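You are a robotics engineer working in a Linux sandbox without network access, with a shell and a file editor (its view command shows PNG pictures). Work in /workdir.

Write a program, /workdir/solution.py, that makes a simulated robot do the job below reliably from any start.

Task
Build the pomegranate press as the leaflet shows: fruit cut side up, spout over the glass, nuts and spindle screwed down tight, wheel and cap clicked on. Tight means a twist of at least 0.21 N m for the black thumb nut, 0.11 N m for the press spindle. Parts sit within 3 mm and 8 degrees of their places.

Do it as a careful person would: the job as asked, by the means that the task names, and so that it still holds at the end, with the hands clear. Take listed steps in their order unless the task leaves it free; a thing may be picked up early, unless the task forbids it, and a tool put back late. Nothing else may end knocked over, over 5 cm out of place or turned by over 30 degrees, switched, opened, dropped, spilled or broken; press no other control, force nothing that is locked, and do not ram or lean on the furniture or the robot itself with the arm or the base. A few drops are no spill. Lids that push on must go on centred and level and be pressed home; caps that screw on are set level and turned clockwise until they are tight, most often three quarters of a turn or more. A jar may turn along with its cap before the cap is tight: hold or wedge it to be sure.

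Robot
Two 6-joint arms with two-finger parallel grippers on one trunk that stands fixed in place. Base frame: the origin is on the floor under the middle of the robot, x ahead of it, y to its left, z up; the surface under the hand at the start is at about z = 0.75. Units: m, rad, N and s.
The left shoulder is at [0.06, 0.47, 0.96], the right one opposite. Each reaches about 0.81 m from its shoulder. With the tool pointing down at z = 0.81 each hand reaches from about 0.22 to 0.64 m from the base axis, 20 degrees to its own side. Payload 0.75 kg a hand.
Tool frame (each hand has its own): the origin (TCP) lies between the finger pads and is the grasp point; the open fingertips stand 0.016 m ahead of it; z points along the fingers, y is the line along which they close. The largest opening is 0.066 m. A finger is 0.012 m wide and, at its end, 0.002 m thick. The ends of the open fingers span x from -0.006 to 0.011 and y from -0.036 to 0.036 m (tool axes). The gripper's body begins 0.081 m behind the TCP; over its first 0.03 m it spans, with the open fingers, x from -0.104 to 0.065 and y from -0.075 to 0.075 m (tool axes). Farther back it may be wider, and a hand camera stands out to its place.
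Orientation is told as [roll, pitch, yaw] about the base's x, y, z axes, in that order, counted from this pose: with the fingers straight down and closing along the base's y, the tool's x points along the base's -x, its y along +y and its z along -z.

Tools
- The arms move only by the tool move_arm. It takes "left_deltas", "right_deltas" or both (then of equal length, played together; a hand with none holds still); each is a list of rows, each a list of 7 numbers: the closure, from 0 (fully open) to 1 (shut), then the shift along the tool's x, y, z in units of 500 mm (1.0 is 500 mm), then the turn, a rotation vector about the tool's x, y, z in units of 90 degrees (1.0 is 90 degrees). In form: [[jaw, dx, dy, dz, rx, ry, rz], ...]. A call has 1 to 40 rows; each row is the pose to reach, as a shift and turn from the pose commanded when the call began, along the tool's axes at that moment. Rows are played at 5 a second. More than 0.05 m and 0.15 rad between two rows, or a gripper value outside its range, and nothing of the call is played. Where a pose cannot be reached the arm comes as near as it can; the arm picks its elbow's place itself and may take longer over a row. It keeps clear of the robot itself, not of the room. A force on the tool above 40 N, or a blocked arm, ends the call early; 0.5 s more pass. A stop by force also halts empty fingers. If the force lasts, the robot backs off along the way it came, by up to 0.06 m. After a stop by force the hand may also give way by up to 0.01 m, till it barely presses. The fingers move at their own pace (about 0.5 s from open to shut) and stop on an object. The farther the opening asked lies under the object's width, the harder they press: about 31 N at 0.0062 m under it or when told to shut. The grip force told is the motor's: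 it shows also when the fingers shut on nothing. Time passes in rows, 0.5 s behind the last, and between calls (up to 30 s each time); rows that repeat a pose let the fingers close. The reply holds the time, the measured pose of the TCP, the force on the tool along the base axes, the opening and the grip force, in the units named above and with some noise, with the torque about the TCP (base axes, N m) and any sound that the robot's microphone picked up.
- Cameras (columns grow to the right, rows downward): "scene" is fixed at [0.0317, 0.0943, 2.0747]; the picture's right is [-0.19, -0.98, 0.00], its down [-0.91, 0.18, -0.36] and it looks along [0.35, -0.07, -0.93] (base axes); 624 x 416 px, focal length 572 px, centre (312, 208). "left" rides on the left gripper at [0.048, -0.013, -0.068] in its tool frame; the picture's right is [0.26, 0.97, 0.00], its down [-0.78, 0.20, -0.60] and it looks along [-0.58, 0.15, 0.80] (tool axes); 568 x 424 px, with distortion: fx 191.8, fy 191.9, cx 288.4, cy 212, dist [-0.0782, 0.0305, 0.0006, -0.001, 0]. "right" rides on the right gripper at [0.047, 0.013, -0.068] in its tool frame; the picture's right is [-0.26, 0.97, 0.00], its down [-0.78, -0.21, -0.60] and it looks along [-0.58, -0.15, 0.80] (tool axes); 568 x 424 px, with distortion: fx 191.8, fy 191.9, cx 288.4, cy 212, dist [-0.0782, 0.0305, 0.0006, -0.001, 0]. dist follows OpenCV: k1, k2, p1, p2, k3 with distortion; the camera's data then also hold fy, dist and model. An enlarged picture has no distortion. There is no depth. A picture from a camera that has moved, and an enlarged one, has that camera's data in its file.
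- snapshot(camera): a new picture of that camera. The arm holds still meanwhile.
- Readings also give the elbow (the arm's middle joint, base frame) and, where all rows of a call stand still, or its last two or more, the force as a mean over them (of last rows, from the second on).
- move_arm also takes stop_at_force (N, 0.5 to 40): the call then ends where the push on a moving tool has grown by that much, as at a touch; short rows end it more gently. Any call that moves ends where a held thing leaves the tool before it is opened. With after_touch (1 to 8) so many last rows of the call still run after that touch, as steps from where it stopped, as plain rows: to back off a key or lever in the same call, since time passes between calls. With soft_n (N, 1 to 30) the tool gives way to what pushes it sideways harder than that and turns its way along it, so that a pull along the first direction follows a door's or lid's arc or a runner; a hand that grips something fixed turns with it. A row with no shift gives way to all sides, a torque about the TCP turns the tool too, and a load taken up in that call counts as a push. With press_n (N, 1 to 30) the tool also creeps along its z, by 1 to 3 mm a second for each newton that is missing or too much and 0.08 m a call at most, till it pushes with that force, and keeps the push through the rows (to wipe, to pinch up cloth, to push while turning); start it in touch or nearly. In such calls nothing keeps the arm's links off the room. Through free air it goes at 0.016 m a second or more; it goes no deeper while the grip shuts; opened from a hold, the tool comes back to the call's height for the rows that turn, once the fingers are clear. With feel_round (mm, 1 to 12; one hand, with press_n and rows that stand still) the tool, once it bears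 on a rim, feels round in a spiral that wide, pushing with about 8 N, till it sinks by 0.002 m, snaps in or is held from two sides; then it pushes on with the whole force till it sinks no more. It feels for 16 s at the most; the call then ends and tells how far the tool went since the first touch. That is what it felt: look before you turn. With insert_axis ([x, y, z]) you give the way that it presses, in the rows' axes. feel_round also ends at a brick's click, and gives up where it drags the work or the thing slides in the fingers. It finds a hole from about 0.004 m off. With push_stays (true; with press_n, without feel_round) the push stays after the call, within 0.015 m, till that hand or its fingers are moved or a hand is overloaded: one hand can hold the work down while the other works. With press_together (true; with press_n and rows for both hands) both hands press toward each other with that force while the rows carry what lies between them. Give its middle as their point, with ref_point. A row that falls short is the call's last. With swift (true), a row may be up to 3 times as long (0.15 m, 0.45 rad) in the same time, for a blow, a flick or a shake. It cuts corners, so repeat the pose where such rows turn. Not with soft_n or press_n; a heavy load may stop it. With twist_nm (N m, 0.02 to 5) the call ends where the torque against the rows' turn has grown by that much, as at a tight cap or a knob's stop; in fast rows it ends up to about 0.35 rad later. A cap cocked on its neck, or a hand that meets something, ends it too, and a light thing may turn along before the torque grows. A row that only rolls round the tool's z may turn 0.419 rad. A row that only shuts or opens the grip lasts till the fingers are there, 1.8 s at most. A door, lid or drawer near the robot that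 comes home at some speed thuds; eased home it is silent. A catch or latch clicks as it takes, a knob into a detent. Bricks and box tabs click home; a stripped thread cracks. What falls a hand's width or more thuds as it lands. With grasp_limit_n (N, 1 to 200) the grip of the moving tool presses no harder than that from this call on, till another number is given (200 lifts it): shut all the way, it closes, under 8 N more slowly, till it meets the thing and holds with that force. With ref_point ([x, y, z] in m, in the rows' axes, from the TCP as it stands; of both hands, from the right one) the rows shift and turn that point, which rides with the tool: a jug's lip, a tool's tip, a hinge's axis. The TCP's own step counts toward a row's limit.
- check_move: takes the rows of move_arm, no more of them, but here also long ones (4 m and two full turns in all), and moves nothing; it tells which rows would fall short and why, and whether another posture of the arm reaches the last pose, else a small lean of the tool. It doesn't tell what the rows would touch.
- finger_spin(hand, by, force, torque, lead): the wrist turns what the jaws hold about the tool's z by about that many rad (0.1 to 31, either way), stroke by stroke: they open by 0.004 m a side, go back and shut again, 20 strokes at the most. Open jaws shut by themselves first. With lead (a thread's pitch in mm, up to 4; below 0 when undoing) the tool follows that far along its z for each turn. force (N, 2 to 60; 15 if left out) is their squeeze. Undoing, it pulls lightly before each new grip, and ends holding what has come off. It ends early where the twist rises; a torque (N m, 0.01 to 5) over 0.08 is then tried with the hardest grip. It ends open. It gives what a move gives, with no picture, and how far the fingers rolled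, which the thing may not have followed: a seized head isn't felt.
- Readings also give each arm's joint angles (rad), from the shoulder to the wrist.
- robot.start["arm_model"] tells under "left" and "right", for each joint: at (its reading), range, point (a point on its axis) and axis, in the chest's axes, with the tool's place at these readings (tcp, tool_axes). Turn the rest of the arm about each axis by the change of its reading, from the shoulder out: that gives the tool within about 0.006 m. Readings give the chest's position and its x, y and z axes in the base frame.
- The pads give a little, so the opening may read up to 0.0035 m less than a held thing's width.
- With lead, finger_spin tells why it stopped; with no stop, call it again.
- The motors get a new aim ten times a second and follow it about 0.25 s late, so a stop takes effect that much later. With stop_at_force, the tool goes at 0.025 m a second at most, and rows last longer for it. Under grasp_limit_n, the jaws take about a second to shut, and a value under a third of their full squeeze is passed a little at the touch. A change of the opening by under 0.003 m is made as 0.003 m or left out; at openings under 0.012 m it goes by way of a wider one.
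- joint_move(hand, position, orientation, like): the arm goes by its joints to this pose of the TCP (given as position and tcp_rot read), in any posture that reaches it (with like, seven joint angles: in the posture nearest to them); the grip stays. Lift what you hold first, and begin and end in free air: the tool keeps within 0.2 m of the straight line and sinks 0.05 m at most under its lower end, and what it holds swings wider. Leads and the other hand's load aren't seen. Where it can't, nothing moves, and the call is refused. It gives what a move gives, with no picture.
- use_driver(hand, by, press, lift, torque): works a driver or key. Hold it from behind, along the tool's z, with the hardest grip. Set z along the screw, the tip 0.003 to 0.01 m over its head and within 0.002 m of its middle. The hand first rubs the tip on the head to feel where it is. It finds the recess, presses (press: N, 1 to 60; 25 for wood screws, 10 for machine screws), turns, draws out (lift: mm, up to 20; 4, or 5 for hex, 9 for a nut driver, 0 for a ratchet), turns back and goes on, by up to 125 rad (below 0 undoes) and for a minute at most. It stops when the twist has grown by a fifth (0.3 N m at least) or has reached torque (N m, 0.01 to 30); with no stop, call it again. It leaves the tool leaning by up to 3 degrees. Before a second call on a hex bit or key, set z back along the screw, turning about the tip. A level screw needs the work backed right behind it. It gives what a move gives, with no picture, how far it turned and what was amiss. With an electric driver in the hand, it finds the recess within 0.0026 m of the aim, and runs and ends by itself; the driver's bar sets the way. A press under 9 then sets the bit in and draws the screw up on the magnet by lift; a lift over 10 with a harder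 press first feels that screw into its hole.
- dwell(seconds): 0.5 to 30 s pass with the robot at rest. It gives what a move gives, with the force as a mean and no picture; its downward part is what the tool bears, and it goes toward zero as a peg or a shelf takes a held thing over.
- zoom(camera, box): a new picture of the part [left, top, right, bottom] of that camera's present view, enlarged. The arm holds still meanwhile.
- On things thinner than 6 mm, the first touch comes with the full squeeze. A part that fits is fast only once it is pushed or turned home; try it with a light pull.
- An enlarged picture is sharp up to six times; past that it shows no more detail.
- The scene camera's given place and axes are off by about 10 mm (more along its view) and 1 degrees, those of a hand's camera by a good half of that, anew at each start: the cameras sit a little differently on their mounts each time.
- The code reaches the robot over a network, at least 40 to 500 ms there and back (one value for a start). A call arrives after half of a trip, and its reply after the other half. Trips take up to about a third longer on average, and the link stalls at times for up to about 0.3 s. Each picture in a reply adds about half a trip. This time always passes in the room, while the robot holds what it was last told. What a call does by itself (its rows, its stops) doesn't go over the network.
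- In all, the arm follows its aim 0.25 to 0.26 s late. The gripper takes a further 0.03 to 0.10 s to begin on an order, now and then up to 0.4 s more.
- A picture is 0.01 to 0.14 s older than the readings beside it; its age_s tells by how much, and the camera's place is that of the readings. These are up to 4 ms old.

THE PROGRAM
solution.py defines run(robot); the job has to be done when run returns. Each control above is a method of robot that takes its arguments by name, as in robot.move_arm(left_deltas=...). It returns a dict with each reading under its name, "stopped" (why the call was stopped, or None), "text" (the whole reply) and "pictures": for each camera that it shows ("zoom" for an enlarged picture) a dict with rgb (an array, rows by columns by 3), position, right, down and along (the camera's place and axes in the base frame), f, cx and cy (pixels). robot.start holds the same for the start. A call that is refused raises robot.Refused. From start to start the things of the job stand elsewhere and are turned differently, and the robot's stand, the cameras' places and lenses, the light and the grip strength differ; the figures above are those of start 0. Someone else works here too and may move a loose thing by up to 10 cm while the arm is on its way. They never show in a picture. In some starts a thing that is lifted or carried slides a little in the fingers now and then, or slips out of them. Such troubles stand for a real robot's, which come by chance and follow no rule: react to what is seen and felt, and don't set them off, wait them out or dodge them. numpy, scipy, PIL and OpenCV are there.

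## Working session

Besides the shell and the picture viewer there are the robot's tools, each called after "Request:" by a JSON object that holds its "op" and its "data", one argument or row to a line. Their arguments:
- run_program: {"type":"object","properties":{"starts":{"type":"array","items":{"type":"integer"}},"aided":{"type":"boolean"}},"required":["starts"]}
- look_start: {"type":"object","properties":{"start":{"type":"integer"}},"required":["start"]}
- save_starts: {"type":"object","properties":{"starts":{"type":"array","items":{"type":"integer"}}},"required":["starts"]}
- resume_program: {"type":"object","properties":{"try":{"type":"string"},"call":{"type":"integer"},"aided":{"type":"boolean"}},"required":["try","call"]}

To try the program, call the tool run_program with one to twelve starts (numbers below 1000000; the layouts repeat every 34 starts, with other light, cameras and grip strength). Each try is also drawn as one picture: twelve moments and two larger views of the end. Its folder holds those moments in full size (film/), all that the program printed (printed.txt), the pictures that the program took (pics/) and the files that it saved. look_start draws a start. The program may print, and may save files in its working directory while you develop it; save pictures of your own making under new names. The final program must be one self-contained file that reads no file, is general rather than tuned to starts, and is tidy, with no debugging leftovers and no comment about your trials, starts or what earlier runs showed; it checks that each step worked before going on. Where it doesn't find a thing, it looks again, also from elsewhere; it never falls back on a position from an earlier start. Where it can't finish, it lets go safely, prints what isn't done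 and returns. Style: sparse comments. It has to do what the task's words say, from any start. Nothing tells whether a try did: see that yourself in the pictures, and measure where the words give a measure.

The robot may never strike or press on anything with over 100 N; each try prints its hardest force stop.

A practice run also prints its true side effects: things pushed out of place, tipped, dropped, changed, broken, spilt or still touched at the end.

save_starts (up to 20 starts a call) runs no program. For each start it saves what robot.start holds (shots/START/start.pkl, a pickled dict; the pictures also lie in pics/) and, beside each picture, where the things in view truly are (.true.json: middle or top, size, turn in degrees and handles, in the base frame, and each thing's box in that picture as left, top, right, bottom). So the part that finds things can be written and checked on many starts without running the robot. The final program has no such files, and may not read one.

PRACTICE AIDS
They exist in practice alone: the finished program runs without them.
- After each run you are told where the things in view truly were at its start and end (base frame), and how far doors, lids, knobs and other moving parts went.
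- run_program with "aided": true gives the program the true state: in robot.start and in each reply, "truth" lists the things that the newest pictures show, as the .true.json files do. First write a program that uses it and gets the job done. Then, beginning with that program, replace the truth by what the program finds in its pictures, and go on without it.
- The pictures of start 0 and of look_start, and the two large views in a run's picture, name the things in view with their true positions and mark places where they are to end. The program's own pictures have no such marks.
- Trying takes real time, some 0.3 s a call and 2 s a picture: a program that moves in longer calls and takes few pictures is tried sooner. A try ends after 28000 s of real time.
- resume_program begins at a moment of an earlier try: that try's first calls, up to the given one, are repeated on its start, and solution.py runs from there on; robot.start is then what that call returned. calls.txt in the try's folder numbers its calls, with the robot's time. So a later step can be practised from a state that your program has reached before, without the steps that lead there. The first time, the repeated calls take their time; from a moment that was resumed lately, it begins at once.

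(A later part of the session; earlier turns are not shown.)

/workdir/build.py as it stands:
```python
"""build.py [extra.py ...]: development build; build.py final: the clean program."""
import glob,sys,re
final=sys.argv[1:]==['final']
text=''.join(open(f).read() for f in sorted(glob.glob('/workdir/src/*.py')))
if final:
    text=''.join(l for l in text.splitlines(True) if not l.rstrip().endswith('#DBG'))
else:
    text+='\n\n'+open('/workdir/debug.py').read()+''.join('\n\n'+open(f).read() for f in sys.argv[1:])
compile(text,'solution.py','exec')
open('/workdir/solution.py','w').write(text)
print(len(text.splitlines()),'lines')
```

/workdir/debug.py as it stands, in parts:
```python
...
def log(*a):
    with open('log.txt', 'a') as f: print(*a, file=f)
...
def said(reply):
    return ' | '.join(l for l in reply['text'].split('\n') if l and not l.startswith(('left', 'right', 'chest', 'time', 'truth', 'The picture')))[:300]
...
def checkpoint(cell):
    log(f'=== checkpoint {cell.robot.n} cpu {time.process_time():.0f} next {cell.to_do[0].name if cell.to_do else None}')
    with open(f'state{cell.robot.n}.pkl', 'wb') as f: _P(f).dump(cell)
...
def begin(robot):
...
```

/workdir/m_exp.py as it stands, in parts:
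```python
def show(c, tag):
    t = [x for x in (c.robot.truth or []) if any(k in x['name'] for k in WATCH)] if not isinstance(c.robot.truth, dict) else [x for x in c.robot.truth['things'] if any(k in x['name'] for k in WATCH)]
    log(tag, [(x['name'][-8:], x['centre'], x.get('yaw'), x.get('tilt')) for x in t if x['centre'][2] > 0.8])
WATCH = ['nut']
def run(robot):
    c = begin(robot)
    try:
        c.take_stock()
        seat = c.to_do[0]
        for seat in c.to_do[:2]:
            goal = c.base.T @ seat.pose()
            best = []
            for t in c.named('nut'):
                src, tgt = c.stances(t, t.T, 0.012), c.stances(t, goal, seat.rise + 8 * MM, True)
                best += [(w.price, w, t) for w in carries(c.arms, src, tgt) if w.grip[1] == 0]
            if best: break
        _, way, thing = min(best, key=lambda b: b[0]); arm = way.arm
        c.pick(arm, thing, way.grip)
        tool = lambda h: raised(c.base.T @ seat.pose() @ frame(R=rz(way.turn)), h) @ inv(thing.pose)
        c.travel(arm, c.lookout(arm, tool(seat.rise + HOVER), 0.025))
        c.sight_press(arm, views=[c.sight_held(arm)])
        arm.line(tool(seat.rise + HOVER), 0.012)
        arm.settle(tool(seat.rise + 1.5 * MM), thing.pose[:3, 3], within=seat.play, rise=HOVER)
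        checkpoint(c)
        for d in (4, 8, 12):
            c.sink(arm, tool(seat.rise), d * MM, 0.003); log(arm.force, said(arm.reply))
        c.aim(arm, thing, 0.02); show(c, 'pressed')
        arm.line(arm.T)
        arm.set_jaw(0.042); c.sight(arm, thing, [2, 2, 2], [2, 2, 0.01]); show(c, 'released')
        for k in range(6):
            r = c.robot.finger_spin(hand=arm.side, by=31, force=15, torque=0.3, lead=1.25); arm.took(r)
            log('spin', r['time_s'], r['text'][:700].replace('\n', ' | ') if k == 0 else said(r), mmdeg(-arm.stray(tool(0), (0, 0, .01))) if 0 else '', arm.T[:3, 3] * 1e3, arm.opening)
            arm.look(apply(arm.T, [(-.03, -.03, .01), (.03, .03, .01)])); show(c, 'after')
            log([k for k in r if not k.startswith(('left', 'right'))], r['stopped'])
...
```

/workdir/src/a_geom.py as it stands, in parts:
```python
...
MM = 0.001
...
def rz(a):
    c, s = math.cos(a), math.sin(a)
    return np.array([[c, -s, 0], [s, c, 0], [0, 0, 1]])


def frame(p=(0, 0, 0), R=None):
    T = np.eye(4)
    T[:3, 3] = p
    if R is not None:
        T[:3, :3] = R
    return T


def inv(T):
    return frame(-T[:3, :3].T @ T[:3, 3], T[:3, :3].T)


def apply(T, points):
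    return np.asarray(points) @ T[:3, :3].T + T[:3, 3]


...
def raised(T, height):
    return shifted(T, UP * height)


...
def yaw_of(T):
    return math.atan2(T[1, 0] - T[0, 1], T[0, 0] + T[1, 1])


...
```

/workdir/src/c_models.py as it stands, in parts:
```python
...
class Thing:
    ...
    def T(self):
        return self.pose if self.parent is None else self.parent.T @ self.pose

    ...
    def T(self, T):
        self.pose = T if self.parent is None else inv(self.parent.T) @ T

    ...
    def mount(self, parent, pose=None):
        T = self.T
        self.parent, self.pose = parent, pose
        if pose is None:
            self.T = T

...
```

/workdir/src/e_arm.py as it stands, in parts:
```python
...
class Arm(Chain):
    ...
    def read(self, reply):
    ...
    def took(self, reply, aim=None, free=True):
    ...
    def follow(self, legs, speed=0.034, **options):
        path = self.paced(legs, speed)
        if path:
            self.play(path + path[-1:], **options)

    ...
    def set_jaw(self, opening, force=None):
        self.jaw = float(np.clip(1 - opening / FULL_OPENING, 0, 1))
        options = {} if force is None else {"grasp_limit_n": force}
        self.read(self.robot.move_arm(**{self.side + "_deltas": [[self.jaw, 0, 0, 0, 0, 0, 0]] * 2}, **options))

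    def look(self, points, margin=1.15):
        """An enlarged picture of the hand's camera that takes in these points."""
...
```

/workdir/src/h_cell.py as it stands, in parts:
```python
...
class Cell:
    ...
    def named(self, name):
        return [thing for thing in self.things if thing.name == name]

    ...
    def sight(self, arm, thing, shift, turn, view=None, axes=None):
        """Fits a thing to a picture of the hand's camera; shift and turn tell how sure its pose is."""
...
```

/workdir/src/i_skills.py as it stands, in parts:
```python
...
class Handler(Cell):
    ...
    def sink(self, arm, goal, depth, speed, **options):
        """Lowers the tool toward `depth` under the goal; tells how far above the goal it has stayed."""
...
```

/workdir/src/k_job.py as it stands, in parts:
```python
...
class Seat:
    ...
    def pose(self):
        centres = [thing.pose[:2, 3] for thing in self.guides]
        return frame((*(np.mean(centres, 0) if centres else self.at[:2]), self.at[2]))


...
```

```bash
cd /workdir && grep -v '\[k' runs/021_start0/log.txt | grep -v '^    [lr]' | tail -40 | cut -c1-900
```

```text
pick nut right az 90 tilt 0 1
  sight nut score 0.67 n 296 surprise 0.7 [-1.5 -1.1  0.4  0.2 -0.1 -0. ]
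settle 2 [ 0.2 -0.8  0.6  0.4 -0.5 -0.1]
settle 2 [ 0.5  0.7  0.9  0.2 -0.1  0.1]
settle 1 [-0.5  0.5 -1.2  0.2  0.   0.1]
  sight nut score 0.62 n 286 surprise 0.4 [-0.   0.8  0.   0.2  0.3  0. ]
  sight press score 0.55 n 1054 surprise 0.3 [ 0.2 -0.4  1.  -0.1 -0.1  0. ]
settle 7 [-0.7  0.8  1.3  0.1 -0.3 -0.1]
=== checkpoint 669 cpu 8 next nut
  sink [-0.  -0.4 -1.9  0.1  0.1  0.2]
[6.6 7.9 0.5] 
  sink [-0.2 -0.6 -7.5 -0.  -0.2 -0.1]
[1.7 2.2 1.3] 
  sink [-0.7 -0.1 -9.8  0.1 -0.3 -0.1]
[-0.3  0.   1.7] 
pressed [('humb nut', [0.369, -0.092, 0.94], 73.0, 0)]
  sight nut score 0.64 n 406 surprise 0.3 [ 0.6 -0.2 -0.9  0.2 -0.1  0. ]
released [('humb nut', [0.369, -0.092, 0.939], 73.0, 0)]
spin 1007.9 time_s: 1007.9 | left_position: [0.1517, 0.6181, 1.0771] | left_tcp_rot: [-0.035, 0.016, 0.983] | left_contact_force: [-0.4, -0.3, -1.1] | left_torque: [0.1, -0.15, -0.02] | left_grip_width: 0.0654 | left_grasp_force: 0.0 | left_joint angles: [-1.054, -0.599, 0.0, 2.051, 0.033, 1.709, -0.068] | left_elbow: [0.0012, 0.3658, 1.241] | right_position: [0.3665, -0.0853, 0.9534] | right_tcp_rot: [0.005, 0.035, -2.164] | right_contact_force: [2.8, 3.0, 2.3] | right_torque: [-0.28, 0.01, 0.01] | right_grip_width: 0.0304 | right_grasp_force: 14.7 | right_joint angles: [0.899, 0.469, 0.0, 1.26, -0.002, 1.377, 3.061] | right_elbow: [0.177, -0.3221, 1.201] | chest position: [0.0001, -0.0001, 0.9599] | chest axes: [[1.0, 0.0, 0.0001], [0.0  [365.9 -95.9 953.2] 0.0304
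after [('humb nut', [0.369, -0.092, 0.939], -115.0, 0)]
['stopped', 'text', 'time_s', 'chest position', 'chest axes', 'fingers rolled', 'strokes', 'truth', 'pictures'] the arm has no room for the strokes
```

```bash
cd /workdir && python - <<'EOF'
s=open('m_exp.py').read()
s=s[:s.index('def run')]+'''def run(robot):
    c = begin(robot)
    try:
        arm = c.arms[1]; thing = arm.held; seat = c.to_do[0]
        tool = lambda h: raised(c.base.T @ seat.pose() @ frame(R=rz(yaw_of(inv(c.base.T) @ thing.T))), h) @ inv(thing.pose)
        c.sink(arm, tool(7.5 * MM), 4 * MM, 0.003)
        arm.held = None; thing.mount(c.base)
        arm.set_jaw(0.044); c.sight(arm, thing, [2, 2, 2], [2, 2, 0.01]); show(c, 'released')
        q = arm.q.copy(); q[5] = -1.7
        arm.follow([list(np.linspace(arm.q, q, 20))])
        log(arm.q.round(2).tolist(), arm.T[:3, 3] * 1e3)
        for k in range(4):
            r = c.robot.finger_spin(hand=arm.side, by=31, force=15, torque=0.3, lead=1.25); arm.took(r)
            log('spin', r['time_s'], said(r), arm.T[:3, 3] * 1e3, arm.opening, arm.q.round(2).tolist(), r['right_torque'])
            arm.look(apply(arm.T, [(-.03, -.03, .01), (.03, .03, .01)])); show(c, 'after')
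            log(r['fingers rolled'], r['strokes'], r['stopped'])
            checkpoint(c)
            if r['stopped']: break
        log([x for x in c.robot.truth if 'nut' in x['name']][-1])
    except Exception:
        log(traceback.format_exc()[-800:])
'''
open('m_exp.py','w').write(s)
EOF
python build.py m_exp.py; echo "021_start0 669" > resume.txt
```

```text
2179 lines
```

Request:
{"op": "resume_program", "data": {
  "try": "021_start0",
  "call": 669,
  "aided": true
}}

```text
start 0: the program ran to its end; ended at 974 s after 0 calls; force stops 0; side effects: fp nut2 is still touched; picture: runs/022_start0/film.png
truly, at the start (base frame, m): red press base middle [0.505, 0.005, 0.846], turned -95.0 degrees; small juice glass middle [0.382, 0.265, 0.771], turned 33.0 degrees; small steel strainer middle [0.345, -0.037, 0.761], turned 24.0 degrees; steel juice pan middle [0.503, 0.194, 0.76], turned -165.0 degrees; white drain disc middle [0.73, 0.274, 0.754], turned 107.0 degrees; pomegranate half middle [0.371, 0.162, 0.763], turned 133.0 degrees; perforated press basket middle [0.358, 0.353, 0.775], turned -76.0 degrees; black press plate middle [0.496, 0.364, 0.765], turned 66.0 degrees; red crossbar middle [0.399, -0.231, 0.763], turned -78.0 degrees; press column middle [0.527, -0.154, 0.83], turned -89.0 degrees; brass washer middle [0.474, -0.17, 0.77], turned -89.0 degrees; press column middle [0.528, -0.209, 0.83], turned -89.0 degrees; brass washer middle [0.475, -0.23, 0.77], turned -89.0 degrees; black thumb nut middle [0.609, -0.141, 0.758], turned -152.0 degrees; black thumb nut middle [0.312, -0.152, 0.758], turned 76.0 degrees; press spindle middle [0.618, -0.278, 0.762], turned 153.0 degrees
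truly, at the end (base frame, m): red press base middle [0.344, -0.019, 0.846], turned -93.0 degrees; small juice glass middle [0.29, -0.017, 0.787], turned 75.0 degrees; small steel strainer middle [0.291, -0.016, 0.806], turned 19.0 degrees; steel juice pan middle [0.356, -0.02, 0.832], turned -90.0 degrees; perforated press basket middle [0.373, -0.02, 0.851], turned -74.0 degrees; black press plate middle [0.374, -0.021, 0.877], turned 79.0 degrees; red crossbar middle [0.373, -0.02, 0.919], turned -93.0 degrees; press column middle [0.37, -0.092, 0.836], turned -93.0 degrees; brass washer middle [0.37, -0.092, 0.922], turned -93.0 degrees; press column middle [0.377, 0.052, 0.836], turned -132.0 degrees; brass washer middle [0.377, 0.052, 0.922], turned -115.0 degrees; black thumb nut middle [0.609, -0.141, 0.758], turned -152.0 degrees; black thumb nut middle [0.37, -0.093, 0.951], turned 73.0 degrees; press spindle middle [0.618, -0.278, 0.762], turned 153.0 degrees; black hand wheel middle [0.313, -0.277, 0.76], turned 12.0 degrees; red centre cap middle [0.292, 0.129, 0.757], turned 124.0 degrees
```

```bash
cd /workdir && grep -v '\[k' runs/022_start0/log.txt | grep -v '^    [lr]' | tail -40 | cut -c1-500; cat runs/022_start0/printed.txt
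```

```text
Traceback (most recent call last):
  File "solution.py", line 2164, in run
    c.sink(arm, tool(7.5 * MM), 4 * MM, 0.003)
    ~~~~~~^^^^^^^^^^^^^^^^^^^^^^^^^^^^^^^^^^^^
  File "solution.py", line 1766, in sink
<run_path>.Trouble: the way down is out of reach
```

```bash
cd /workdir && sed -i 's/seat = c.to_do\[0\]/seat = c.to_do[1]/' m_exp.py && python build.py m_exp.py
```

```text
2179 lines
```

Request:
{"op": "resume_program", "data": {
  "try": "021_start0",
  "call": 669,
  "aided": true
}}

```text
start 0: the program ran to its end; ended at 1021 s after 8 calls; force stops 0; side effects: fp nut2 is still touched; picture: runs/023_start0/film.png
truly, at the start (base frame, m): red press base middle [0.505, 0.005, 0.846], turned -95.0 degrees; small juice glass middle [0.382, 0.265, 0.771], turned 33.0 degrees; small steel strainer middle [0.345, -0.037, 0.761], turned 24.0 degrees; steel juice pan middle [0.503, 0.194, 0.76], turned -165.0 degrees; white drain disc middle [0.73, 0.274, 0.754], turned 107.0 degrees; pomegranate half middle [0.371, 0.162, 0.763], turned 133.0 degrees; perforated press basket middle [0.358, 0.353, 0.775], turned -76.0 degrees; black press plate middle [0.496, 0.364, 0.765], turned 66.0 degrees; red crossbar middle [0.399, -0.231, 0.763], turned -78.0 degrees; press column middle [0.527, -0.154, 0.83], turned -89.0 degrees; brass washer middle [0.474, -0.17, 0.77], turned -89.0 degrees; press column middle [0.528, -0.209, 0.83], turned -89.0 degrees; brass washer middle [0.475, -0.23, 0.77], turned -89.0 degrees; black thumb nut middle [0.609, -0.141, 0.758], turned -152.0 degrees; black thumb nut middle [0.312, -0.152, 0.758], turned 76.0 degrees; press spindle middle [0.618, -0.278, 0.762], turned 153.0 degrees
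truly, at the end (base frame, m): red press base middle [0.344, -0.019, 0.846], turned -93.0 degrees; small juice glass middle [0.29, -0.017, 0.787], turned 75.0 degrees; small steel strainer middle [0.291, -0.016, 0.806], turned 19.0 degrees; steel juice pan middle [0.356, -0.02, 0.832], turned -90.0 degrees; perforated press basket middle [0.373, -0.02, 0.851], turned -74.0 degrees; black press plate middle [0.374, -0.021, 0.877], turned 79.0 degrees; red crossbar middle [0.373, -0.02, 0.919], turned -93.0 degrees; press column middle [0.369, -0.092, 0.836], turned -93.0 degrees; brass washer middle [0.37, -0.092, 0.922], turned -93.0 degrees; press column middle [0.377, 0.051, 0.836], turned -132.0 degrees; brass washer middle [0.377, 0.052, 0.922], turned -115.0 degrees; black thumb nut middle [0.609, -0.141, 0.758], turned -152.0 degrees; black thumb nut middle [0.369, -0.092, 0.938], turned 93.0 degrees; press spindle middle [0.618, -0.278, 0.762], turned 153.0 degrees; black hand wheel middle [0.313, -0.277, 0.76], turned 12.0 degrees; red centre cap middle [0.292, 0.129, 0.757], turned 124.0 degrees
```

```bash
cd /workdir && grep -v '\[k' runs/023_start0/log.txt | grep -v '^    [lr]' | tail -40 | cut -c1-500; cat runs/023_start0/printed.txt
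```

```text
  sink [-0.3 -0.2 -0.1 -0.  -0.3  0.2]
  sight nut score 0.65 n 411 surprise 0.1 [-0.2 -0.2  0.1  0.4 -0.   0. ]
released [('humb nut', [0.369, -0.092, 0.939], 73.0, 0)]
[0.9, 0.46, 1.28, -0.02, 1.36, -1.7] [365.  -97.8 952. ]
spin 1021.2 fingers rolled: 6.039 | strokes: 6 | stopped: the arm has no room for the strokes [364.8 -97.4 954.2] 0.0308 [0.9, 0.46, 1.27, -0.0, 1.38, 3.06] [0.06, -0.31, 0.0]
after [('humb nut', [0.369, -0.092, 0.938], 93.0, 0)]
6.039 6 the arm has no room for the strokes
=== checkpoint 677 cpu 1 next nut
{'name': 'black thumb nut', 'centre': [0.369, -0.092, 0.938], 'size': [0.032, 0.032, 0.016], 'yaw': 93.0, 'tilt': 0, 'foot_top_z': [0.93, 0.946]}
```

```bash
cd /workdir && python - <<'EOF'
s=open('m_exp.py').read()
s=s[:s.index('def run')]+'''def run(robot):
    c = begin(robot)
    try:
        arm = c.arms[1]; thing = [t for t in c.named('nut') if t.parent is c.base][0]
        T0 = arm.T
        def wind(to):
            arm.set_jaw(0.044)
            q = arm.q.copy(); q[5] = to
            arm.follow([list(np.linspace(arm.q, q, 20))])
        for start, by, force in ((-1.7, 1.0, 15), (-1.7, 3, 15), (-1.7, 3, 8), (0, 3, 15), (-2.8, 8, 30)):
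            wind(start); t = arm.reply['time_s']
            r = c.robot.finger_spin(hand=arm.side, by=by, force=force, torque=0.3, lead=1.25); arm.took(r)
            log('spin', start, by, force, round(r['time_s'] - t), said(r), arm.T[:3, 3] * 1e3, arm.opening, arm.q[5].round(2), r['right_torque'])
            arm.look(apply(arm.T, [(-.03, -.03, .01), (.03, .03, .01)])); show(c, 'after')
        wind(-2.7)
        for k in range(5):
            arm.set_jaw(0, 15); t = arm.reply['time_s']
            r = c.robot.move_arm(right_deltas=[[1, 0, 0, 0, 0, 0, a / (math.pi / 2)] for a in np.linspace(0, 5.4, 19)[1:]], twist_nm=0.12); arm.took(r)
            log('own', round(r['time_s'] - t), said(r), arm.T[:3, 3] * 1e3, arm.opening, arm.q[5].round(2), r['right_torque'])
            arm.look(apply(arm.T, [(-.03, -.03, .01), (.03, .03, .01)])); show(c, 'after')
            wind(-2.7)
            if r['stopped']: break
        checkpoint(c)
    except Exception:
        log(traceback.format_exc()[-800:])
'''
open('m_exp.py','w').write(s)
EOF
python build.py m_exp.py; echo "023_start0 677" > resume.txt
```

```text
2183 lines
```

Request:
{"op": "resume_program", "data": {
  "try": "023_start0",
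  "call": 677,
  "aided": true
}}

```text
start 0: the program ran to its end; ended at 1200 s after 53 calls; force stops 0; side effects: none; picture: runs/024_start0/film.png
truly, at the start (base frame, m): red press base middle [0.505, 0.005, 0.846], turned -95.0 degrees; small juice glass middle [0.382, 0.265, 0.771], turned 33.0 degrees; small steel strainer middle [0.345, -0.037, 0.761], turned 24.0 degrees; steel juice pan middle [0.503, 0.194, 0.76], turned -165.0 degrees; white drain disc middle [0.73, 0.274, 0.754], turned 107.0 degrees; pomegranate half middle [0.371, 0.162, 0.763], turned 133.0 degrees; perforated press basket middle [0.358, 0.353, 0.775], turned -76.0 degrees; black press plate middle [0.496, 0.364, 0.765], turned 66.0 degrees; red crossbar middle [0.399, -0.231, 0.763], turned -78.0 degrees; press column middle [0.527, -0.154, 0.83], turned -89.0 degrees; brass washer middle [0.474, -0.17, 0.77], turned -89.0 degrees; press column middle [0.528, -0.209, 0.83], turned -89.0 degrees; brass washer middle [0.475, -0.23, 0.77], turned -89.0 degrees; black thumb nut middle [0.609, -0.141, 0.758], turned -152.0 degrees; black thumb nut middle [0.312, -0.152, 0.758], turned 76.0 degrees; press spindle middle [0.618, -0.278, 0.762], turned 153.0 degrees
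truly, at the end (base frame, m): red press base middle [0.345, -0.02, 0.846], turned -93.0 degrees; small steel strainer middle [0.292, -0.017, 0.806], turned 18.0 degrees; steel juice pan middle [0.356, -0.021, 0.832], turned -90.0 degrees; pomegranate half middle [0.374, -0.022, 0.848], turned 137.0 degrees; perforated press basket middle [0.374, -0.021, 0.851], turned -75.0 degrees; black press plate middle [0.374, -0.022, 0.877], turned 79.0 degrees; red crossbar middle [0.374, -0.021, 0.919], turned -94.0 degrees; press column middle [0.369, -0.093, 0.836], turned -94.0 degrees; press column middle [0.378, 0.05, 0.836], turned -132.0 degrees; brass washer middle [0.378, 0.051, 0.922], turned -116.0 degrees; black thumb nut middle [0.609, -0.141, 0.758], turned -152.0 degrees; black thumb nut middle [0.369, -0.093, 0.932], turned 77.0 degrees; press spindle middle [0.618, -0.278, 0.762], turned 153.0 degrees; black hand wheel middle [0.313, -0.277, 0.76], turned 12.0 degrees; red centre cap middle [0.292, 0.129, 0.757], turned 124.0 degrees; peg board middle [0.502, -0.231, 0.767], turned -88.0 degrees
```

```bash
cd /workdir && grep -v '\[k' runs/024_start0/log.txt | grep -v '^    [lr]' | tail -40 | cut -c1-500; cat runs/024_start0/printed.txt
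```

```text
spin -1.7 1.0 15 6 fingers rolled: 0.995 | strokes: 1 [364.  -98.1 951.2] 0.0475 -0.7 [0.17, -0.13, 0.04]
after [('humb nut', [0.369, -0.093, 0.938], 42.0, 0)]
spin -1.7 3 15 8 fingers rolled: 3.002 | strokes: 2 [365.  -96.7 951.1] 0.0475 1.29 [0.11, -0.12, -0.01]
after [('humb nut', [0.369, -0.093, 0.937], -128.0, 0)]
spin -1.7 3 8 9 fingers rolled: 3.002 | strokes: 2 [366.9 -97.6 950.8] 0.0486 1.29 [0.04, 0.04, -0.03]
after [('humb nut', [0.369, -0.093, 0.937], 59.0, 0)]
spin 0 3 15 17 fingers rolled: 3.002 | strokes: 3 [364.9 -96.1 946.3] 0.0475 2.07 [0.18, -0.15, 0.02]
after [('humb nut', [0.369, -0.093, 0.936], -110.0, 0)]
spin -2.8 8 30 21 fingers rolled: 7.994 | strokes: 3 [365.7 -96.1 945.9] 0.0471 2.54 [0.15, -0.13, -0.02]
after [('humb nut', [0.369, -0.093, 0.935], 157.0, 0)]
own 5  [365.7 -96.3 945.3] 0.0304 2.68 [-0.04, 0.13, -0.03]
after [('humb nut', [0.369, -0.093, 0.934], -150.0, 0)]
own 5  [365.9 -95.4 945.4] 0.0304 2.69 [-0.04, -0.04, 0.04]
after [('humb nut', [0.369, -0.093, 0.933], -93.0, 0)]
own 4 stopped in row 14 (right hand): the torque grew by the amount asked; the commanded pose is now the measured one [366.  -96.8 944. ] 0.0304 0.84 [0.16, -0.15, -0.17]
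after [('humb nut', [0.369, -0.093, 0.932], 77.0, 0)]
=== checkpoint 730 cpu 1 next nut
```

```bash
cd /workdir; wc -l src/*.py; cat build.py; cat debug.py; cat m_run.py; cat src/a_geom.py src/b_shapes.py src/c_models.py
```

```text
   132 src/a_geom.py
   119 src/b_shapes.py
   168 src/c_models.py
   222 src/d_vision.py
   346 src/e_arm.py
   187 src/f_plan.py
   276 src/g_survey.py
   186 src/h_cell.py
   222 src/i_skills.py
   146 src/j_drag.py
    96 src/k_job.py
  2100 total
"""build.py [extra.py ...]: development build; build.py final: the clean program."""
import glob,sys,re
final=sys.argv[1:]==['final']
text=''.join(open(f).read() for f in sorted(glob.glob('/workdir/src/*.py')))
if final:
    text=''.join(l for l in text.splitlines(True) if not l.rstrip().endswith('#DBG'))
else:
    text+='\n\n'+open('/workdir/debug.py').read()+''.join('\n\n'+open(f).read() for f in sys.argv[1:])
compile(text,'solution.py','exec')
open('/workdir/solution.py','w').write(text)
print(len(text.splitlines()),'lines')
import pickle, time, os, sys, traceback
np.set_printoptions(precision=1, suppress=True, linewidth=200)
_LOG = []
def log(*a):
    with open('log.txt', 'a') as f: print(*a, file=f)
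def mmdeg(d): return np.round(np.array(d) / np.repeat([MM, DEG], 3)[:len(d)], 1)
_N = [0]
def keep(view, items, tag):
    img = view.rgb.copy()
    for (shape, T), col in zip(items, itertools.cycle([(0, 255, 0), (0, 255, 255), (255, 0, 255), (255, 255, 0)])):
        p, _ = outline(view, shape, T, (), 5)
        for u in np.round(view.pixels(apply(T, p))).astype(int): img[u[1], u[0]] = col
    os.makedirs('k', exist_ok=True); _N[0] += 1
    cv2.imwrite(f'k/{_N[0]:03d}_{tag}.png', img[::-1, ::-1, ::-1])
    pickle.dump(dict(jpg=cv2.imencode('.png', view.rgb)[1], f=view.f, cx=view.centre[0] + .5, cy=view.centre[1] + .5, T=view.T, poses=[T for _, T in items]), open(f'k/{_N[0]:03d}_{tag}.pkl', 'wb'))
    log(f'  [k {_N[0]}]')
def record(arm, before, aim, free):
    with open('moves.pkl', 'ab') as f: pickle.dump((arm.side, *before, aim, arm.q, free, arm.held and arm.held.name, arm.reply['stopped']), f)
def said(reply):
    return ' | '.join(l for l in reply['text'].split('\n') if l and not l.startswith(('left', 'right', 'chest', 'time', 'truth', 'The picture')))[:300]
class Counted:
    def __init__(s, robot, n=0): s.r, s.n, s.start, s.Refused, s.truth = robot, n, robot.start, robot.Refused, None
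    def __getattr__(s, k):
        f = getattr(s.r, k)
        def call(**a):
            s.n += 1
            r = f(**a); s.truth = r.get('truth') or s.truth
            return r
        return call
class _P(pickle.Pickler):
    def persistent_id(s, o):
        if isinstance(o, Counted): return 'robot'
        if isinstance(o, Kind): return [k for k in KINDS if KINDS[k] is o][0]
        if isinstance(o, type) and o.__name__ in globals() and globals()[o.__name__] is o and o.__module__ == Thing.__module__: return 'class ' + o.__name__
def checkpoint(cell):
    log(f'=== checkpoint {cell.robot.n} cpu {time.process_time():.0f} next {cell.to_do[0].name if cell.to_do else None}')
    with open(f'state{cell.robot.n}.pkl', 'wb') as f: _P(f).dump(cell)
def restore(path, robot):
    class U(pickle.Unpickler):
        def persistent_load(s, k): return robot if k == 'robot' else None if k == 'none' else globals().get(k[6:], Ground) if k.startswith('class ') else KINDS[k]
    return U(open(path, 'rb')).load()
def begin(robot):
    if robot.start['time_s'] > 1:
        run_, n = open('/workdir/resume.txt').read().split()
        c = restore(f'/workdir/runs/{run_}/state{n}.pkl', Counted(robot, int(n)))
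        c.to_do = seats()[len(seats()) - len(c.to_do):]
        for a in c.arms: a.__dict__.setdefault('gripped', 0.0)
        if not hasattr(c.camera, 'lens'): c.camera.lens = pickle.load(open('/workdir/shots/0/start.pkl', 'rb'))['pictures']['scene']
        return c
    return Builder(Counted(robot))
def run(robot):
    c = begin(robot)
    stop = open('/workdir/stop.txt').read().strip()
    old = Builder.step
    def step(s):
        if s.to_do[0].name == stop: raise SystemError('stop')
        return old(s)
    Builder.step = step
    try:
        c.build()
    except Exception as e:
        log('ENDED', [f.name for f in traceback.extract_tb(e.__traceback__)][2:], repr(e), traceback.extract_tb(e.__traceback__)[-1].lineno)
"""Builds the pomegranate press with two arms, guided by the scene camera and the hand cameras."""
import functools
import itertools
import math

import cv2
import numpy as np
from scipy.ndimage import maximum_filter
from scipy.spatial import ConvexHull
from scipy.spatial.transform import Rotation

MM = 0.001
DEG = math.pi / 180
TABLE = 0.75
UP = np.array([0.0, 0.0, 1.0])
HANDS = ("left", "right")


class Trouble(Exception):
    """A step did not work out."""


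# ---------------------------------------------------------------- poses

def rot(v):
    return cv2.Rodrigues(np.array(v, float))[0]


def rotvec(R):
    return Rotation.from_matrix(R).as_rotvec()


def rx(a):
    c, s = math.cos(a), math.sin(a)
    return np.array([[1, 0, 0], [0, c, -s], [0, s, c]])


def ry(a):
    c, s = math.cos(a), math.sin(a)
    return np.array([[c, 0, s], [0, 1, 0], [-s, 0, c]])


def rz(a):
    c, s = math.cos(a), math.sin(a)
    return np.array([[c, -s, 0], [s, c, 0], [0, 0, 1]])


def frame(p=(0, 0, 0), R=None):
    T = np.eye(4)
    T[:3, 3] = p
    if R is not None:
        T[:3, :3] = R
    return T


def inv(T):
    return frame(-T[:3, :3].T @ T[:3, 3], T[:3, :3].T)


def apply(T, points):
    return np.asarray(points) @ T[:3, :3].T + T[:3, 3]


def shifted(T, d):
    return frame(T[:3, 3] + d, T[:3, :3])


def raised(T, height):
    return shifted(T, UP * height)


def nudged(T, d):
    """T shifted by d[:3] and turned about its own origin by d[3:], both in outer axes."""
    return frame(T[:3, 3] + d[:3], rot(d[3:]) @ T[:3, :3])


def offset(A, B):
    return np.r_[B[:3, 3] - A[:3, 3], rotvec(B[:3, :3] @ A[:3, :3].T)]


def norm(v):
    return np.linalg.norm(v, axis=-1)


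def unit(v):
    return v / np.maximum(norm(v), 1e-12)[..., None]


def wrap(a):
    return (a + math.pi) % math.tau - math.pi


def yaw_of(T):
    return math.atan2(T[1, 0] - T[0, 1], T[0, 0] + T[1, 1])


def tilt_of(T):
    return math.acos(min(1.0, max(-1.0, T[2, 2])))


def lies(T):
    return tilt_of(T) > 25 * DEG


def level(T, height=TABLE):
    return frame((*T[:2, 3], height), rz(yaw_of(T)))


def heading(a):
    return np.array([math.cos(a), math.sin(a), 0.0])


def skew(v):
    return np.array([[0, -v[2], v[1]], [v[2], 0, -v[0]], [-v[1], v[0], 0]])


def lever(source, target):
    """Takes a small motion told at the point `source` to the same motion told at `target`."""
    M = np.eye(6)
    M[:3, 3:] = -skew(target - source)
    return M


def spread(shift, turn, R=None):
    """Square root of a pose's covariance, from standard deviations in mm and degrees along R's axes."""
    L = np.diag(np.r_[np.ones(3) * shift * MM, np.ones(3) * turn * DEG])
    return L if R is None else np.kron(np.eye(2), R) @ L


def root(covariance):
    values, vectors = np.linalg.eigh(covariance)
    return vectors * np.sqrt(np.maximum(values, 0))


# ---------------------------------------------------------------- solids

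class Lathe:
    """A turned solid. The profile lists (radius, height) in mm, from the bottom round the outside to the top."""

    def __init__(self, profile, at=(0, 0, 0), R=None, faint=(), rough=()):
        self.profile = np.array(profile, float) * MM
        self.T = frame(np.array(at) * MM, R)
        self.rims = [v for i, v in enumerate(self.profile) if v[0] > 0 and i not in faint]
        pairs = list(zip(self.profile, np.roll(self.profile, -1, 0)))
        self.flanks = [(a, b) for i, (a, b) in enumerate(pairs) if b[1] - a[1] > 1.4 * MM and i not in rough]
        self.flats = np.array([(a[1], *sorted((a[0], b[0]))) for a, b in pairs if a[1] == b[1]]).reshape(-1, 3)
        self.cones = np.array([(*a, *(b - a)) for a, b in pairs if a[1] != b[1] and a[0] + b[0] > 0])
        radius, low, high = self.profile[:, 0].max(), self.profile[:, 1].min(), self.profile[:, 1].max()
        self.corners = apply(self.T, list(itertools.product((-radius, radius), (-radius, radius), (low, high))))

    def edges(self, eye, step):
        eye = apply(inv(self.T), eye)
        points, tangents = [np.zeros((0, 3))], [np.zeros((0, 3))]
        for r, z in self.rims:
            a = np.linspace(0, math.tau, max(12, int(math.tau * r / step)), endpoint=False)
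            points.append(np.c_[r * np.cos(a), r * np.sin(a), np.full(len(a), z)])
            tangents.append(np.c_[-np.sin(a), np.cos(a), 0 * a])
        for (r0, z0), (r1, z1) in self.flanks:
            c = (r0 + (r1 - r0) * (eye[2] - z0) / (z1 - z0)) / max(math.hypot(eye[0], eye[1]), 1e-9)
            for side in (-1, 1) if abs(c) < 0.9 else ():
                out = heading(math.atan2(eye[1], eye[0]) + side * math.acos(c))
                line = line_samples(out * (r0 + 3e-5) + UP * z0, out * (r1 + 3e-5) + UP * z1, step)
                points.append(line[0])
                tangents.append(line[1])
        return apply(self.T, np.vstack(points)), np.vstack(tangents) @ self.T[:3, :3].T

    def hides(self, points, eye):
        P = apply(inv(self.T), points)
        D = apply(inv(self.T), eye) - P
        start = (0.5 * MM / norm(D))[:, None]
        px, py, pz, dx, dy, dz = (v[:, None] for v in (*P.T, *D.T))
        with np.errstate(divide="ignore", invalid="ignore"):
            t = (self.flats[:, 0] - pz) / dz
            r = np.hypot(px + t * dx, py + t * dy)
            hidden = ((t > start) & (t < 1) & (r > self.flats[:, 1]) & (r < self.flats[:, 2])).any(1)
            r0, z0, run, rise = self.cones.T
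            k0, k1 = r0 + run / rise * (pz - z0), run / rise * dz
            a, b, c = dx * dx + dy * dy - k1 * k1, px * dx + py * dy - k0 * k1, px * px + py * py - k0 * k0
            width = np.sqrt(b * b - a * c)
            for t in ((-b - width) / a, (-b + width) / a):
                along = (pz + t * dz - z0) / rise
                hidden |= ((t > start) & (t < 1) & (along > 0) & (along < 1)).any(1)
        return hidden


class Hull:
    """A convex solid, given by its corners in mm."""

    def __init__(self, corners, sharp=True):
        self.corners = np.array(corners, float) * MM
        hull = ConvexHull(self.corners)
        self.planes = np.unique(hull.equations.round(7), axis=0)
        creases = [tuple(np.intersect1d(hull.simplices[i], hull.simplices[j]))
                   for i, neighbours in enumerate(hull.neighbors) for j in neighbours
                   if sharp and hull.equations[i, :3] @ hull.equations[j, :3] < 0.9]
        self.lines = [self.corners[list(pair)] for pair in sorted(set(creases))]

    def edges(self, eye, step):
        lines = [(np.zeros((0, 3)), np.zeros((0, 3)))] + [line_samples(a, b, step) for a, b in self.lines]
        return np.vstack([p for p, _ in lines]), np.vstack([t for _, t in lines])

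    def hides(self, points, eye):
        depth = points @ self.planes[:, :3].T + self.planes[:, 3] + 0.05 * MM
        rate = (eye - points) @ self.planes[:, :3].T
        t = -depth / np.where(rate == 0, 1e-12, rate)
        return np.where(rate < 0, t, 0).max(1, initial=0) < np.where(rate >= 0, t, 1).min(1, initial=1)


def line_samples(a, b, step):
    n = max(1, int(norm(b - a) / step))
    return a + (np.arange(n)[:, None] + 0.5) / n * (b - a), np.tile(unit(b - a), (n, 1))


def box(x, y, z, R=None, sharp=True):
    corners = np.array(list(itertools.product(x, y, z)), float)
    return Hull(corners if R is None else corners @ R.T, sharp)


class Shape:
    def __init__(self, *solids, clear=False):
        self.solids, self.clear = solids, clear
        self.corners = np.vstack([s.corners for s in solids])
        self.middle = (self.corners.min(0) + self.corners.max(0)) / 2
        self.reach = norm(self.corners - self.middle).max()

    def edges(self, eye, step):
        parts = [s.edges(eye, step) for s in self.solids]
        return np.vstack([p for p, _ in parts]), np.vstack([t for _, t in parts])

    def hides(self, points, eye):
        hidden = np.zeros(len(points), bool)
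        rays = points - eye
        nearest = np.clip(rays @ (self.middle - eye) / (rays * rays).sum(1), 0, 1)
        close = np.flatnonzero(norm(eye + rays * nearest[:, None] - self.middle) < self.reach)
        for solid in self.solids if len(close) and not self.clear else ():
            hidden[close] |= solid.hides(points[close], eye)
        return hidden


class Posed:
    """A shape set at a pose, as one solid of a larger shape."""

    def __init__(self, shape, T):
        self.shape, self.T, self.corners = shape, T, apply(T, shape.corners)

    def edges(self, eye, step):
        points, tangents = self.shape.edges(apply(inv(self.T), eye), step)
        return apply(self.T, points), tangents @ self.T[:3, :3].T

    def hides(self, points, eye):
        return self.shape.hides(apply(inv(self.T), points), apply(inv(self.T), eye))


# ---------------------------------------------------------------- the things

def rounded_plate(x, y, z, fillet):
    levels = ((0, fillet), (0.3 * fillet, 0.3 * fillet), (fillet, 0))
    solids = [Hull([corner for a, b in levels for corner in itertools.product(
        (x[0] + a, x[1] - a), (y[0] + a, y[1] - a), (z[0] + b, z[1] - b))], sharp=False)]
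    for (low, high), across, axis in ((x, y, 0), (y, x, 1)):
        profile = [(0, low + fillet), (fillet, low + fillet), (fillet, high - fillet), (0, high - fillet)]
        for side, level in itertools.product((across[0] + fillet, across[1] - fillet), (z[0] + fillet, z[1] - fillet)):
            at, R = ((0, side, level), ry(90 * DEG)) if axis == 0 else ((side, 0, level), rx(-90 * DEG))
            solids.append(Lathe(profile, at, R, faint=range(4)))
    return solids


@functools.lru_cache(64)
def fingers(opening, pad=0.0):
    """Both fingers in the tool's frame; with a pad they are enlarged, to mask what they hide."""
    half, solids = opening / MM / 2, []
    for side in (-1, 1):
        tip = [(x, side * (half + y), 15.5 + pad) for x in (-1.6 - pad, 8.4 + pad) for y in (-pad, 1.8 + pad)]
        foot = [(x, side * (half + y), -40) for x in (-22 - pad, 18.9 + pad) for y in (5.5 - pad, 26.4 + pad)]
        solids.append(Hull(tip + foot))
        solids.append(box((-30, 27), (side * (half + 5), side * (half + 28)), (-62, -40), sharp=False))
    return Shape(*solids)


ROD_X, RING_Y = 72.1, -83.4
TAB = np.array([(x, y, z) for x, z in ((46.8, 72), (51.6, 72), (51.6, 79), (49.6, 79), (46.8, 76)) for y in (-6, 6)])
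BASE = Shape(
    *rounded_plate((-94.9, 94.9), (-112.8, 55.4), (3.2, 15.8), 3.9),
    Lathe([(0, 15.8), (35.9, 15.8), (27.9, 23.9), (27.9, 66), (52, 66), (52, 72), (0, 72)]),
    Lathe([(21.3, 15.8), (24.8, 15.8), (24.8, 19.9), (21.3, 19.9)], (0, RING_Y, 0)),
    *[Lathe([(0, 15.8), (3.9, 15.8), (3.9, 191), (2.8, 192.2), (0, 192.2)], (x, 0, 0)) for x in (-ROD_X, ROD_X)],
    *[Hull(TAB @ rz(a * DEG).T) for a in (45, 135, 225, 315)])
RACK = Shape(box((-99.7, 99.7), (-51.8, 51.8), (0, 9.8)),
             Lathe([(6.8, 10), (13, 10), (13, 33.4), (12.4, 34), (6.8, 34)], (55.3, 0.4, 0), faint=(0,)))
RACK_SEATS = {"washer": [(-60, -28, 18), (0, -28, 18)], "column": [(-75, 25.5, 10), (-20, 25.5, 10)]}
HOLDER = (55.3, 0.4, 10)


def post(radius, low, high, x=0.0, y=0.0, wall=0.0):
    """An obstacle is a row of: middle, half sizes, corner radius, wall (0 if solid), bottom and top."""
    return np.array([x, y, 0, 0, radius, wall, low, high]) * MM


def block(x, y, low, high):
    return np.array([np.mean(x), np.mean(y), (x[1] - x[0]) / 2, (y[1] - y[0]) / 2, 0, 0, low, high]) * MM


class Kind:
    """What a thing looks like, the room it takes and where it is gripped; lengths in mm.

    It is gripped `width` wide at the height `at`, on its axis or, by a wall, `aside` from it.
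    `symmetry` is the turn after which it looks the same, 0 for a round thing; `marks` show how it is turned.
    """

    def __init__(self, shape, room, width=0, at=0, aside=0, spare=9, force=200, symmetry=0, marks=()):
        self.shape, self.room, self.force, self.symmetry = shape, np.array(room), force, symmetry
        self.marks = np.reshape(marks, (-1, 3)) * MM
        self.width, self.at, self.aside = width * MM, at * MM, aside * MM
        self.open, self.ajar = min(width + 2 * spare, 66) * MM, min(width + (5 if width > 50 else 9), 66) * MM
        self.top = self.room[:, 7].max()
        self.radius = (norm(np.abs(self.room[:, :2]) + self.room[:, 2:4]) + self.room[:, 4]).max()
        ring = np.array([heading(a) for a in np.arange(12) * math.tau / 12])[:, :2]
        self.skins = []
        for x, y, hx, hy, r, _, low, high in self.room:
            plan = [(u, v) for u in np.linspace(-hx, hx, 2 + int(hx * 150)) for v in np.linspace(-hy, hy, 2 + int(hy * 150))]
            levels = np.linspace(low, high, 2 + int((high - low) * 60))
            self.skins.append(np.array([(x + u, y + v, z) for z in levels for u, v in (ring * r if r else plan)]))
        self.skin = np.vstack(self.skins)


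def turned(profile, clear=False, **options):
    return Shape(Lathe(profile, **options), clear=clear)


KINDS = {
    "base": Kind(BASE, [block((-95, 95), (-113, 56), 0, 16), post(52, 16, 72), post(25, 16, 20, y=RING_Y),
                        post(5, 16, 192, -ROD_X), post(5, 16, 192, ROD_X),
                        *[post(6, 72, 79, x, y) for x in (-35, 35) for y in (-35, 35)]], symmetry=math.tau),
    "rack": Kind(RACK, [block((-100, 100), (-52, 52), 0, 10), post(13, 10, 34, 55.3),
                        *[post(5, 10, 21, x, y) for x, y, _ in RACK_SEATS["washer"]],
                        *[post(4, 10, 50, x, y) for x, y, _ in RACK_SEATS["column"]]], symmetry=math.tau),
    "glass": Kind(turned([(0, 0), (20, 0), (19.85, 41.3), (19, 42), (18.2, 41.3), (17, 7.3), (0, 7.3)], clear=True),
                  [post(20, 0, 42)], 40, 31, force=15),
    "strainer": Kind(turned([(0, 0), (14, 0), (16.5, 12), (24.5, 12), (24.5, 15.3), (24.6, 21.4), (24, 22), (22, 22),
                             (21.4, 21.5), (21.4, 17), (16.7, 16), (16.2, 15.3), (15.6, 13.1), (13.1, 0.5), (0, 0.5)],
                            faint=(1, 2, 9), rough=(1,)),
                     [post(16.5, 0, 12), post(24.6, 12, 22)], 49, 18, force=20),
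    "pan": Kind(Shape(Lathe([(0, 0), (45.5, 0), (46, 2.5), (46, 19.4), (45.5, 20), (43.6, 20), (43.1, 19.4), (43.1, 4),
                             (4.1, 4), (4.1, 8.6), (2.4, 10.1), (0, 10.1)], faint=(1, 7)),
                      box((-7.85, -5.6), (-80, -45.5), (4.7, 12)), box((5.6, 7.85), (-80, -45.5), (4.7, 12)),
                      box((-7.85, 7.85), (-80, -45.5), (3.1, 4.7))),
                [post(46, 0, 4), post(46, 0, 20, wall=3), post(4, 4, 10), block((-8, 8), (-80, -46), 3, 12)],
                3, 12, aside=44.5, spare=7, symmetry=math.tau, marks=[(0, -60, 12), (0, -80, 8)]),
    "disc": Kind(turned([(5, 0), (29, 0.5), (29, 8.5), (28.5, 9), (5.5, 9), (5, 8.5)]), [post(29, 0, 9)], 58, 7.5),
    "fruit": Kind(turned([(0, 0), (14, 0), (21, 4.2), (25.8, 10.7), (28, 18), (28.1, 26.2), (0, 26.2)], faint=(1, 2, 3, 4)),
                  [post(22, 0, 8), post(28, 8, 27)], 56, 22, force=6),
    "basket": Kind(turned([(30.5, 0.3), (34, 0.4), (34, 49.4), (33.45, 50), (31, 50), (30.5, 49.4)]),
                   [post(34, 0, 50, wall=3.5)], 3.5, 44, aside=32.25, spare=7),
    "plate": Kind(turned([(0, 0), (29, 0.2), (29, 4.9), (28.1, 6), (9, 6), (9, 29.1), (8, 30), (0, 30)]),
                  [post(29, 0, 6), post(9, 6, 30)], 18, 20),
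    "column": Kind(turned([(4.4, 0), (9.5, 0.5), (9.5, 139.3), (8.9, 140), (5.1, 140), (4.35, 139.2)], faint=(0,)),
                   [post(9.5, 0, 140)], 19, 120),
    "crossbar": Kind(Shape(box((-88, 88), (-13.85, 13.85), (0.2, 13.8)),
                           *[Lathe([(0, 13.8), (4.6, 13.8), (4.6, 13.81), (0, 13.81)], (x, 0, 0), faint=(1,)) for x in (-ROD_X, ROD_X)],
                           Lathe([(6.45, 13.8), (13, 13.8), (13, 25.4), (12.4, 26), (7.05, 26), (6.45, 25.4)], faint=(0,))),
                     [block((-88, 88), (-14, 14), 0, 14), post(13, 14, 26)], 26, 21.5, symmetry=math.pi,
                     marks=[(-ROD_X - 8, 0, 14), (ROD_X + 8, 0, 14)]),
    "washer": Kind(turned([(4.55, 0), (12, 0.45), (12, 3.4), (11.5, 4), (5.1, 4), (4.55, 3.4)], faint=(0,)),
                   [post(12, 0, 4)], 24, 4.5, spare=6),
    "nut": Kind(turned([(4.3, 0), (9, 0), (9, 5.3), (16, 5.3), (16, 15.4), (15.4, 16), (4.9, 16), (4.3, 15.4)], faint=(0, 2)),
                [post(9, 0, 5), post(16.3, 5, 16)], 32, 11),
    "spindle": Kind(turned([(0, 0), (3.8, 0), (5.4, 3), (5.4, 38), (13, 38), (13, 54), (4, 54), (4, 65), (0, 65)],
                           faint=(2, 3, 6)),
                    [post(6, 0, 38), post(13, 38, 54), post(4, 54, 65)], 26, 46),
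    "wheel": Kind(turned([(0, 0), (9, 0), (9, 5), (29.1, 5), (29.1, 12.9), (27.1, 15), (23, 15), (21, 13), (5, 13), (5, 18.8),
                          (4, 20), (0, 20)], faint=(1, 2)),
                  [post(9, 0, 5), post(29.2, 5, 15), post(5, 15, 20)], 58, 10.5),
    "cap": Kind(turned([(0, 0), (10.1, 0.3), (10.2, 11.5), (7.25, 14.5), (0, 14.5)]), [post(10.3, 0, 15)], 20, 8),
}
LOADED_RACK = Shape(*RACK.solids, *[Lathe(KINDS[name].shape.solids[0].profile / MM, at, faint=(0,))
                                    for name, seats in RACK_SEATS.items() for at in seats])


class Thing:
    """A thing whose pose is kept in the room's frame or in that of its parent: another thing or an arm."""

    def __init__(self, name, T=None):
        self.name, self.kind, self.pose, self.parent = name, KINDS[name], T, None

    @property
    def T(self):
        return self.pose if self.parent is None else self.parent.T @ self.pose

    @T.setter
    def T(self, T):
        self.pose = T if self.parent is None else inv(self.parent.T) @ T

    @property
    def holder(self):
        return None if self.parent is None or isinstance(self.parent, Thing) else self.parent

    def mount(self, parent, pose=None):
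        T = self.T
        self.parent, self.pose = parent, pose
        if pose is None:
            self.T = T

    def lose(self, why="is not where it was"):
        self.pose = self.parent = None
        raise Trouble(f"the {self.name} {why}")

    def obstacles(self, T=None):
        """The thing's obstacle rows in the room, each followed by the cosine and sine of its turn."""
        T, rows = self.T if T is None else T, []
        for x, y, hx, hy, r, wall, low, high in self.kind.room:
            ends, yaw = apply(T, [(x, y, low), (x, y, high)]), yaw_of(T)
            if tilt_of(T) > 8 * DEG:
                run = ends[1] - ends[0]
                girth = r + math.hypot(hx, hy)
                slope = girth * math.sin(tilt_of(T))
                hx, hy, r, wall, yaw = norm(run[:2]) / 2 + girth * abs(T[2, 2]), girth, 0, 0, math.atan2(run[1], run[0])
                ends[:, 2] = ends[:, 2].min() - slope, ends[:, 2].max() + slope
            rows.append([*ends.mean(0)[:2], hx, hy, r, wall, *ends[:, 2], math.cos(yaw), math.sin(yaw)])
        return np.array(rows)
```

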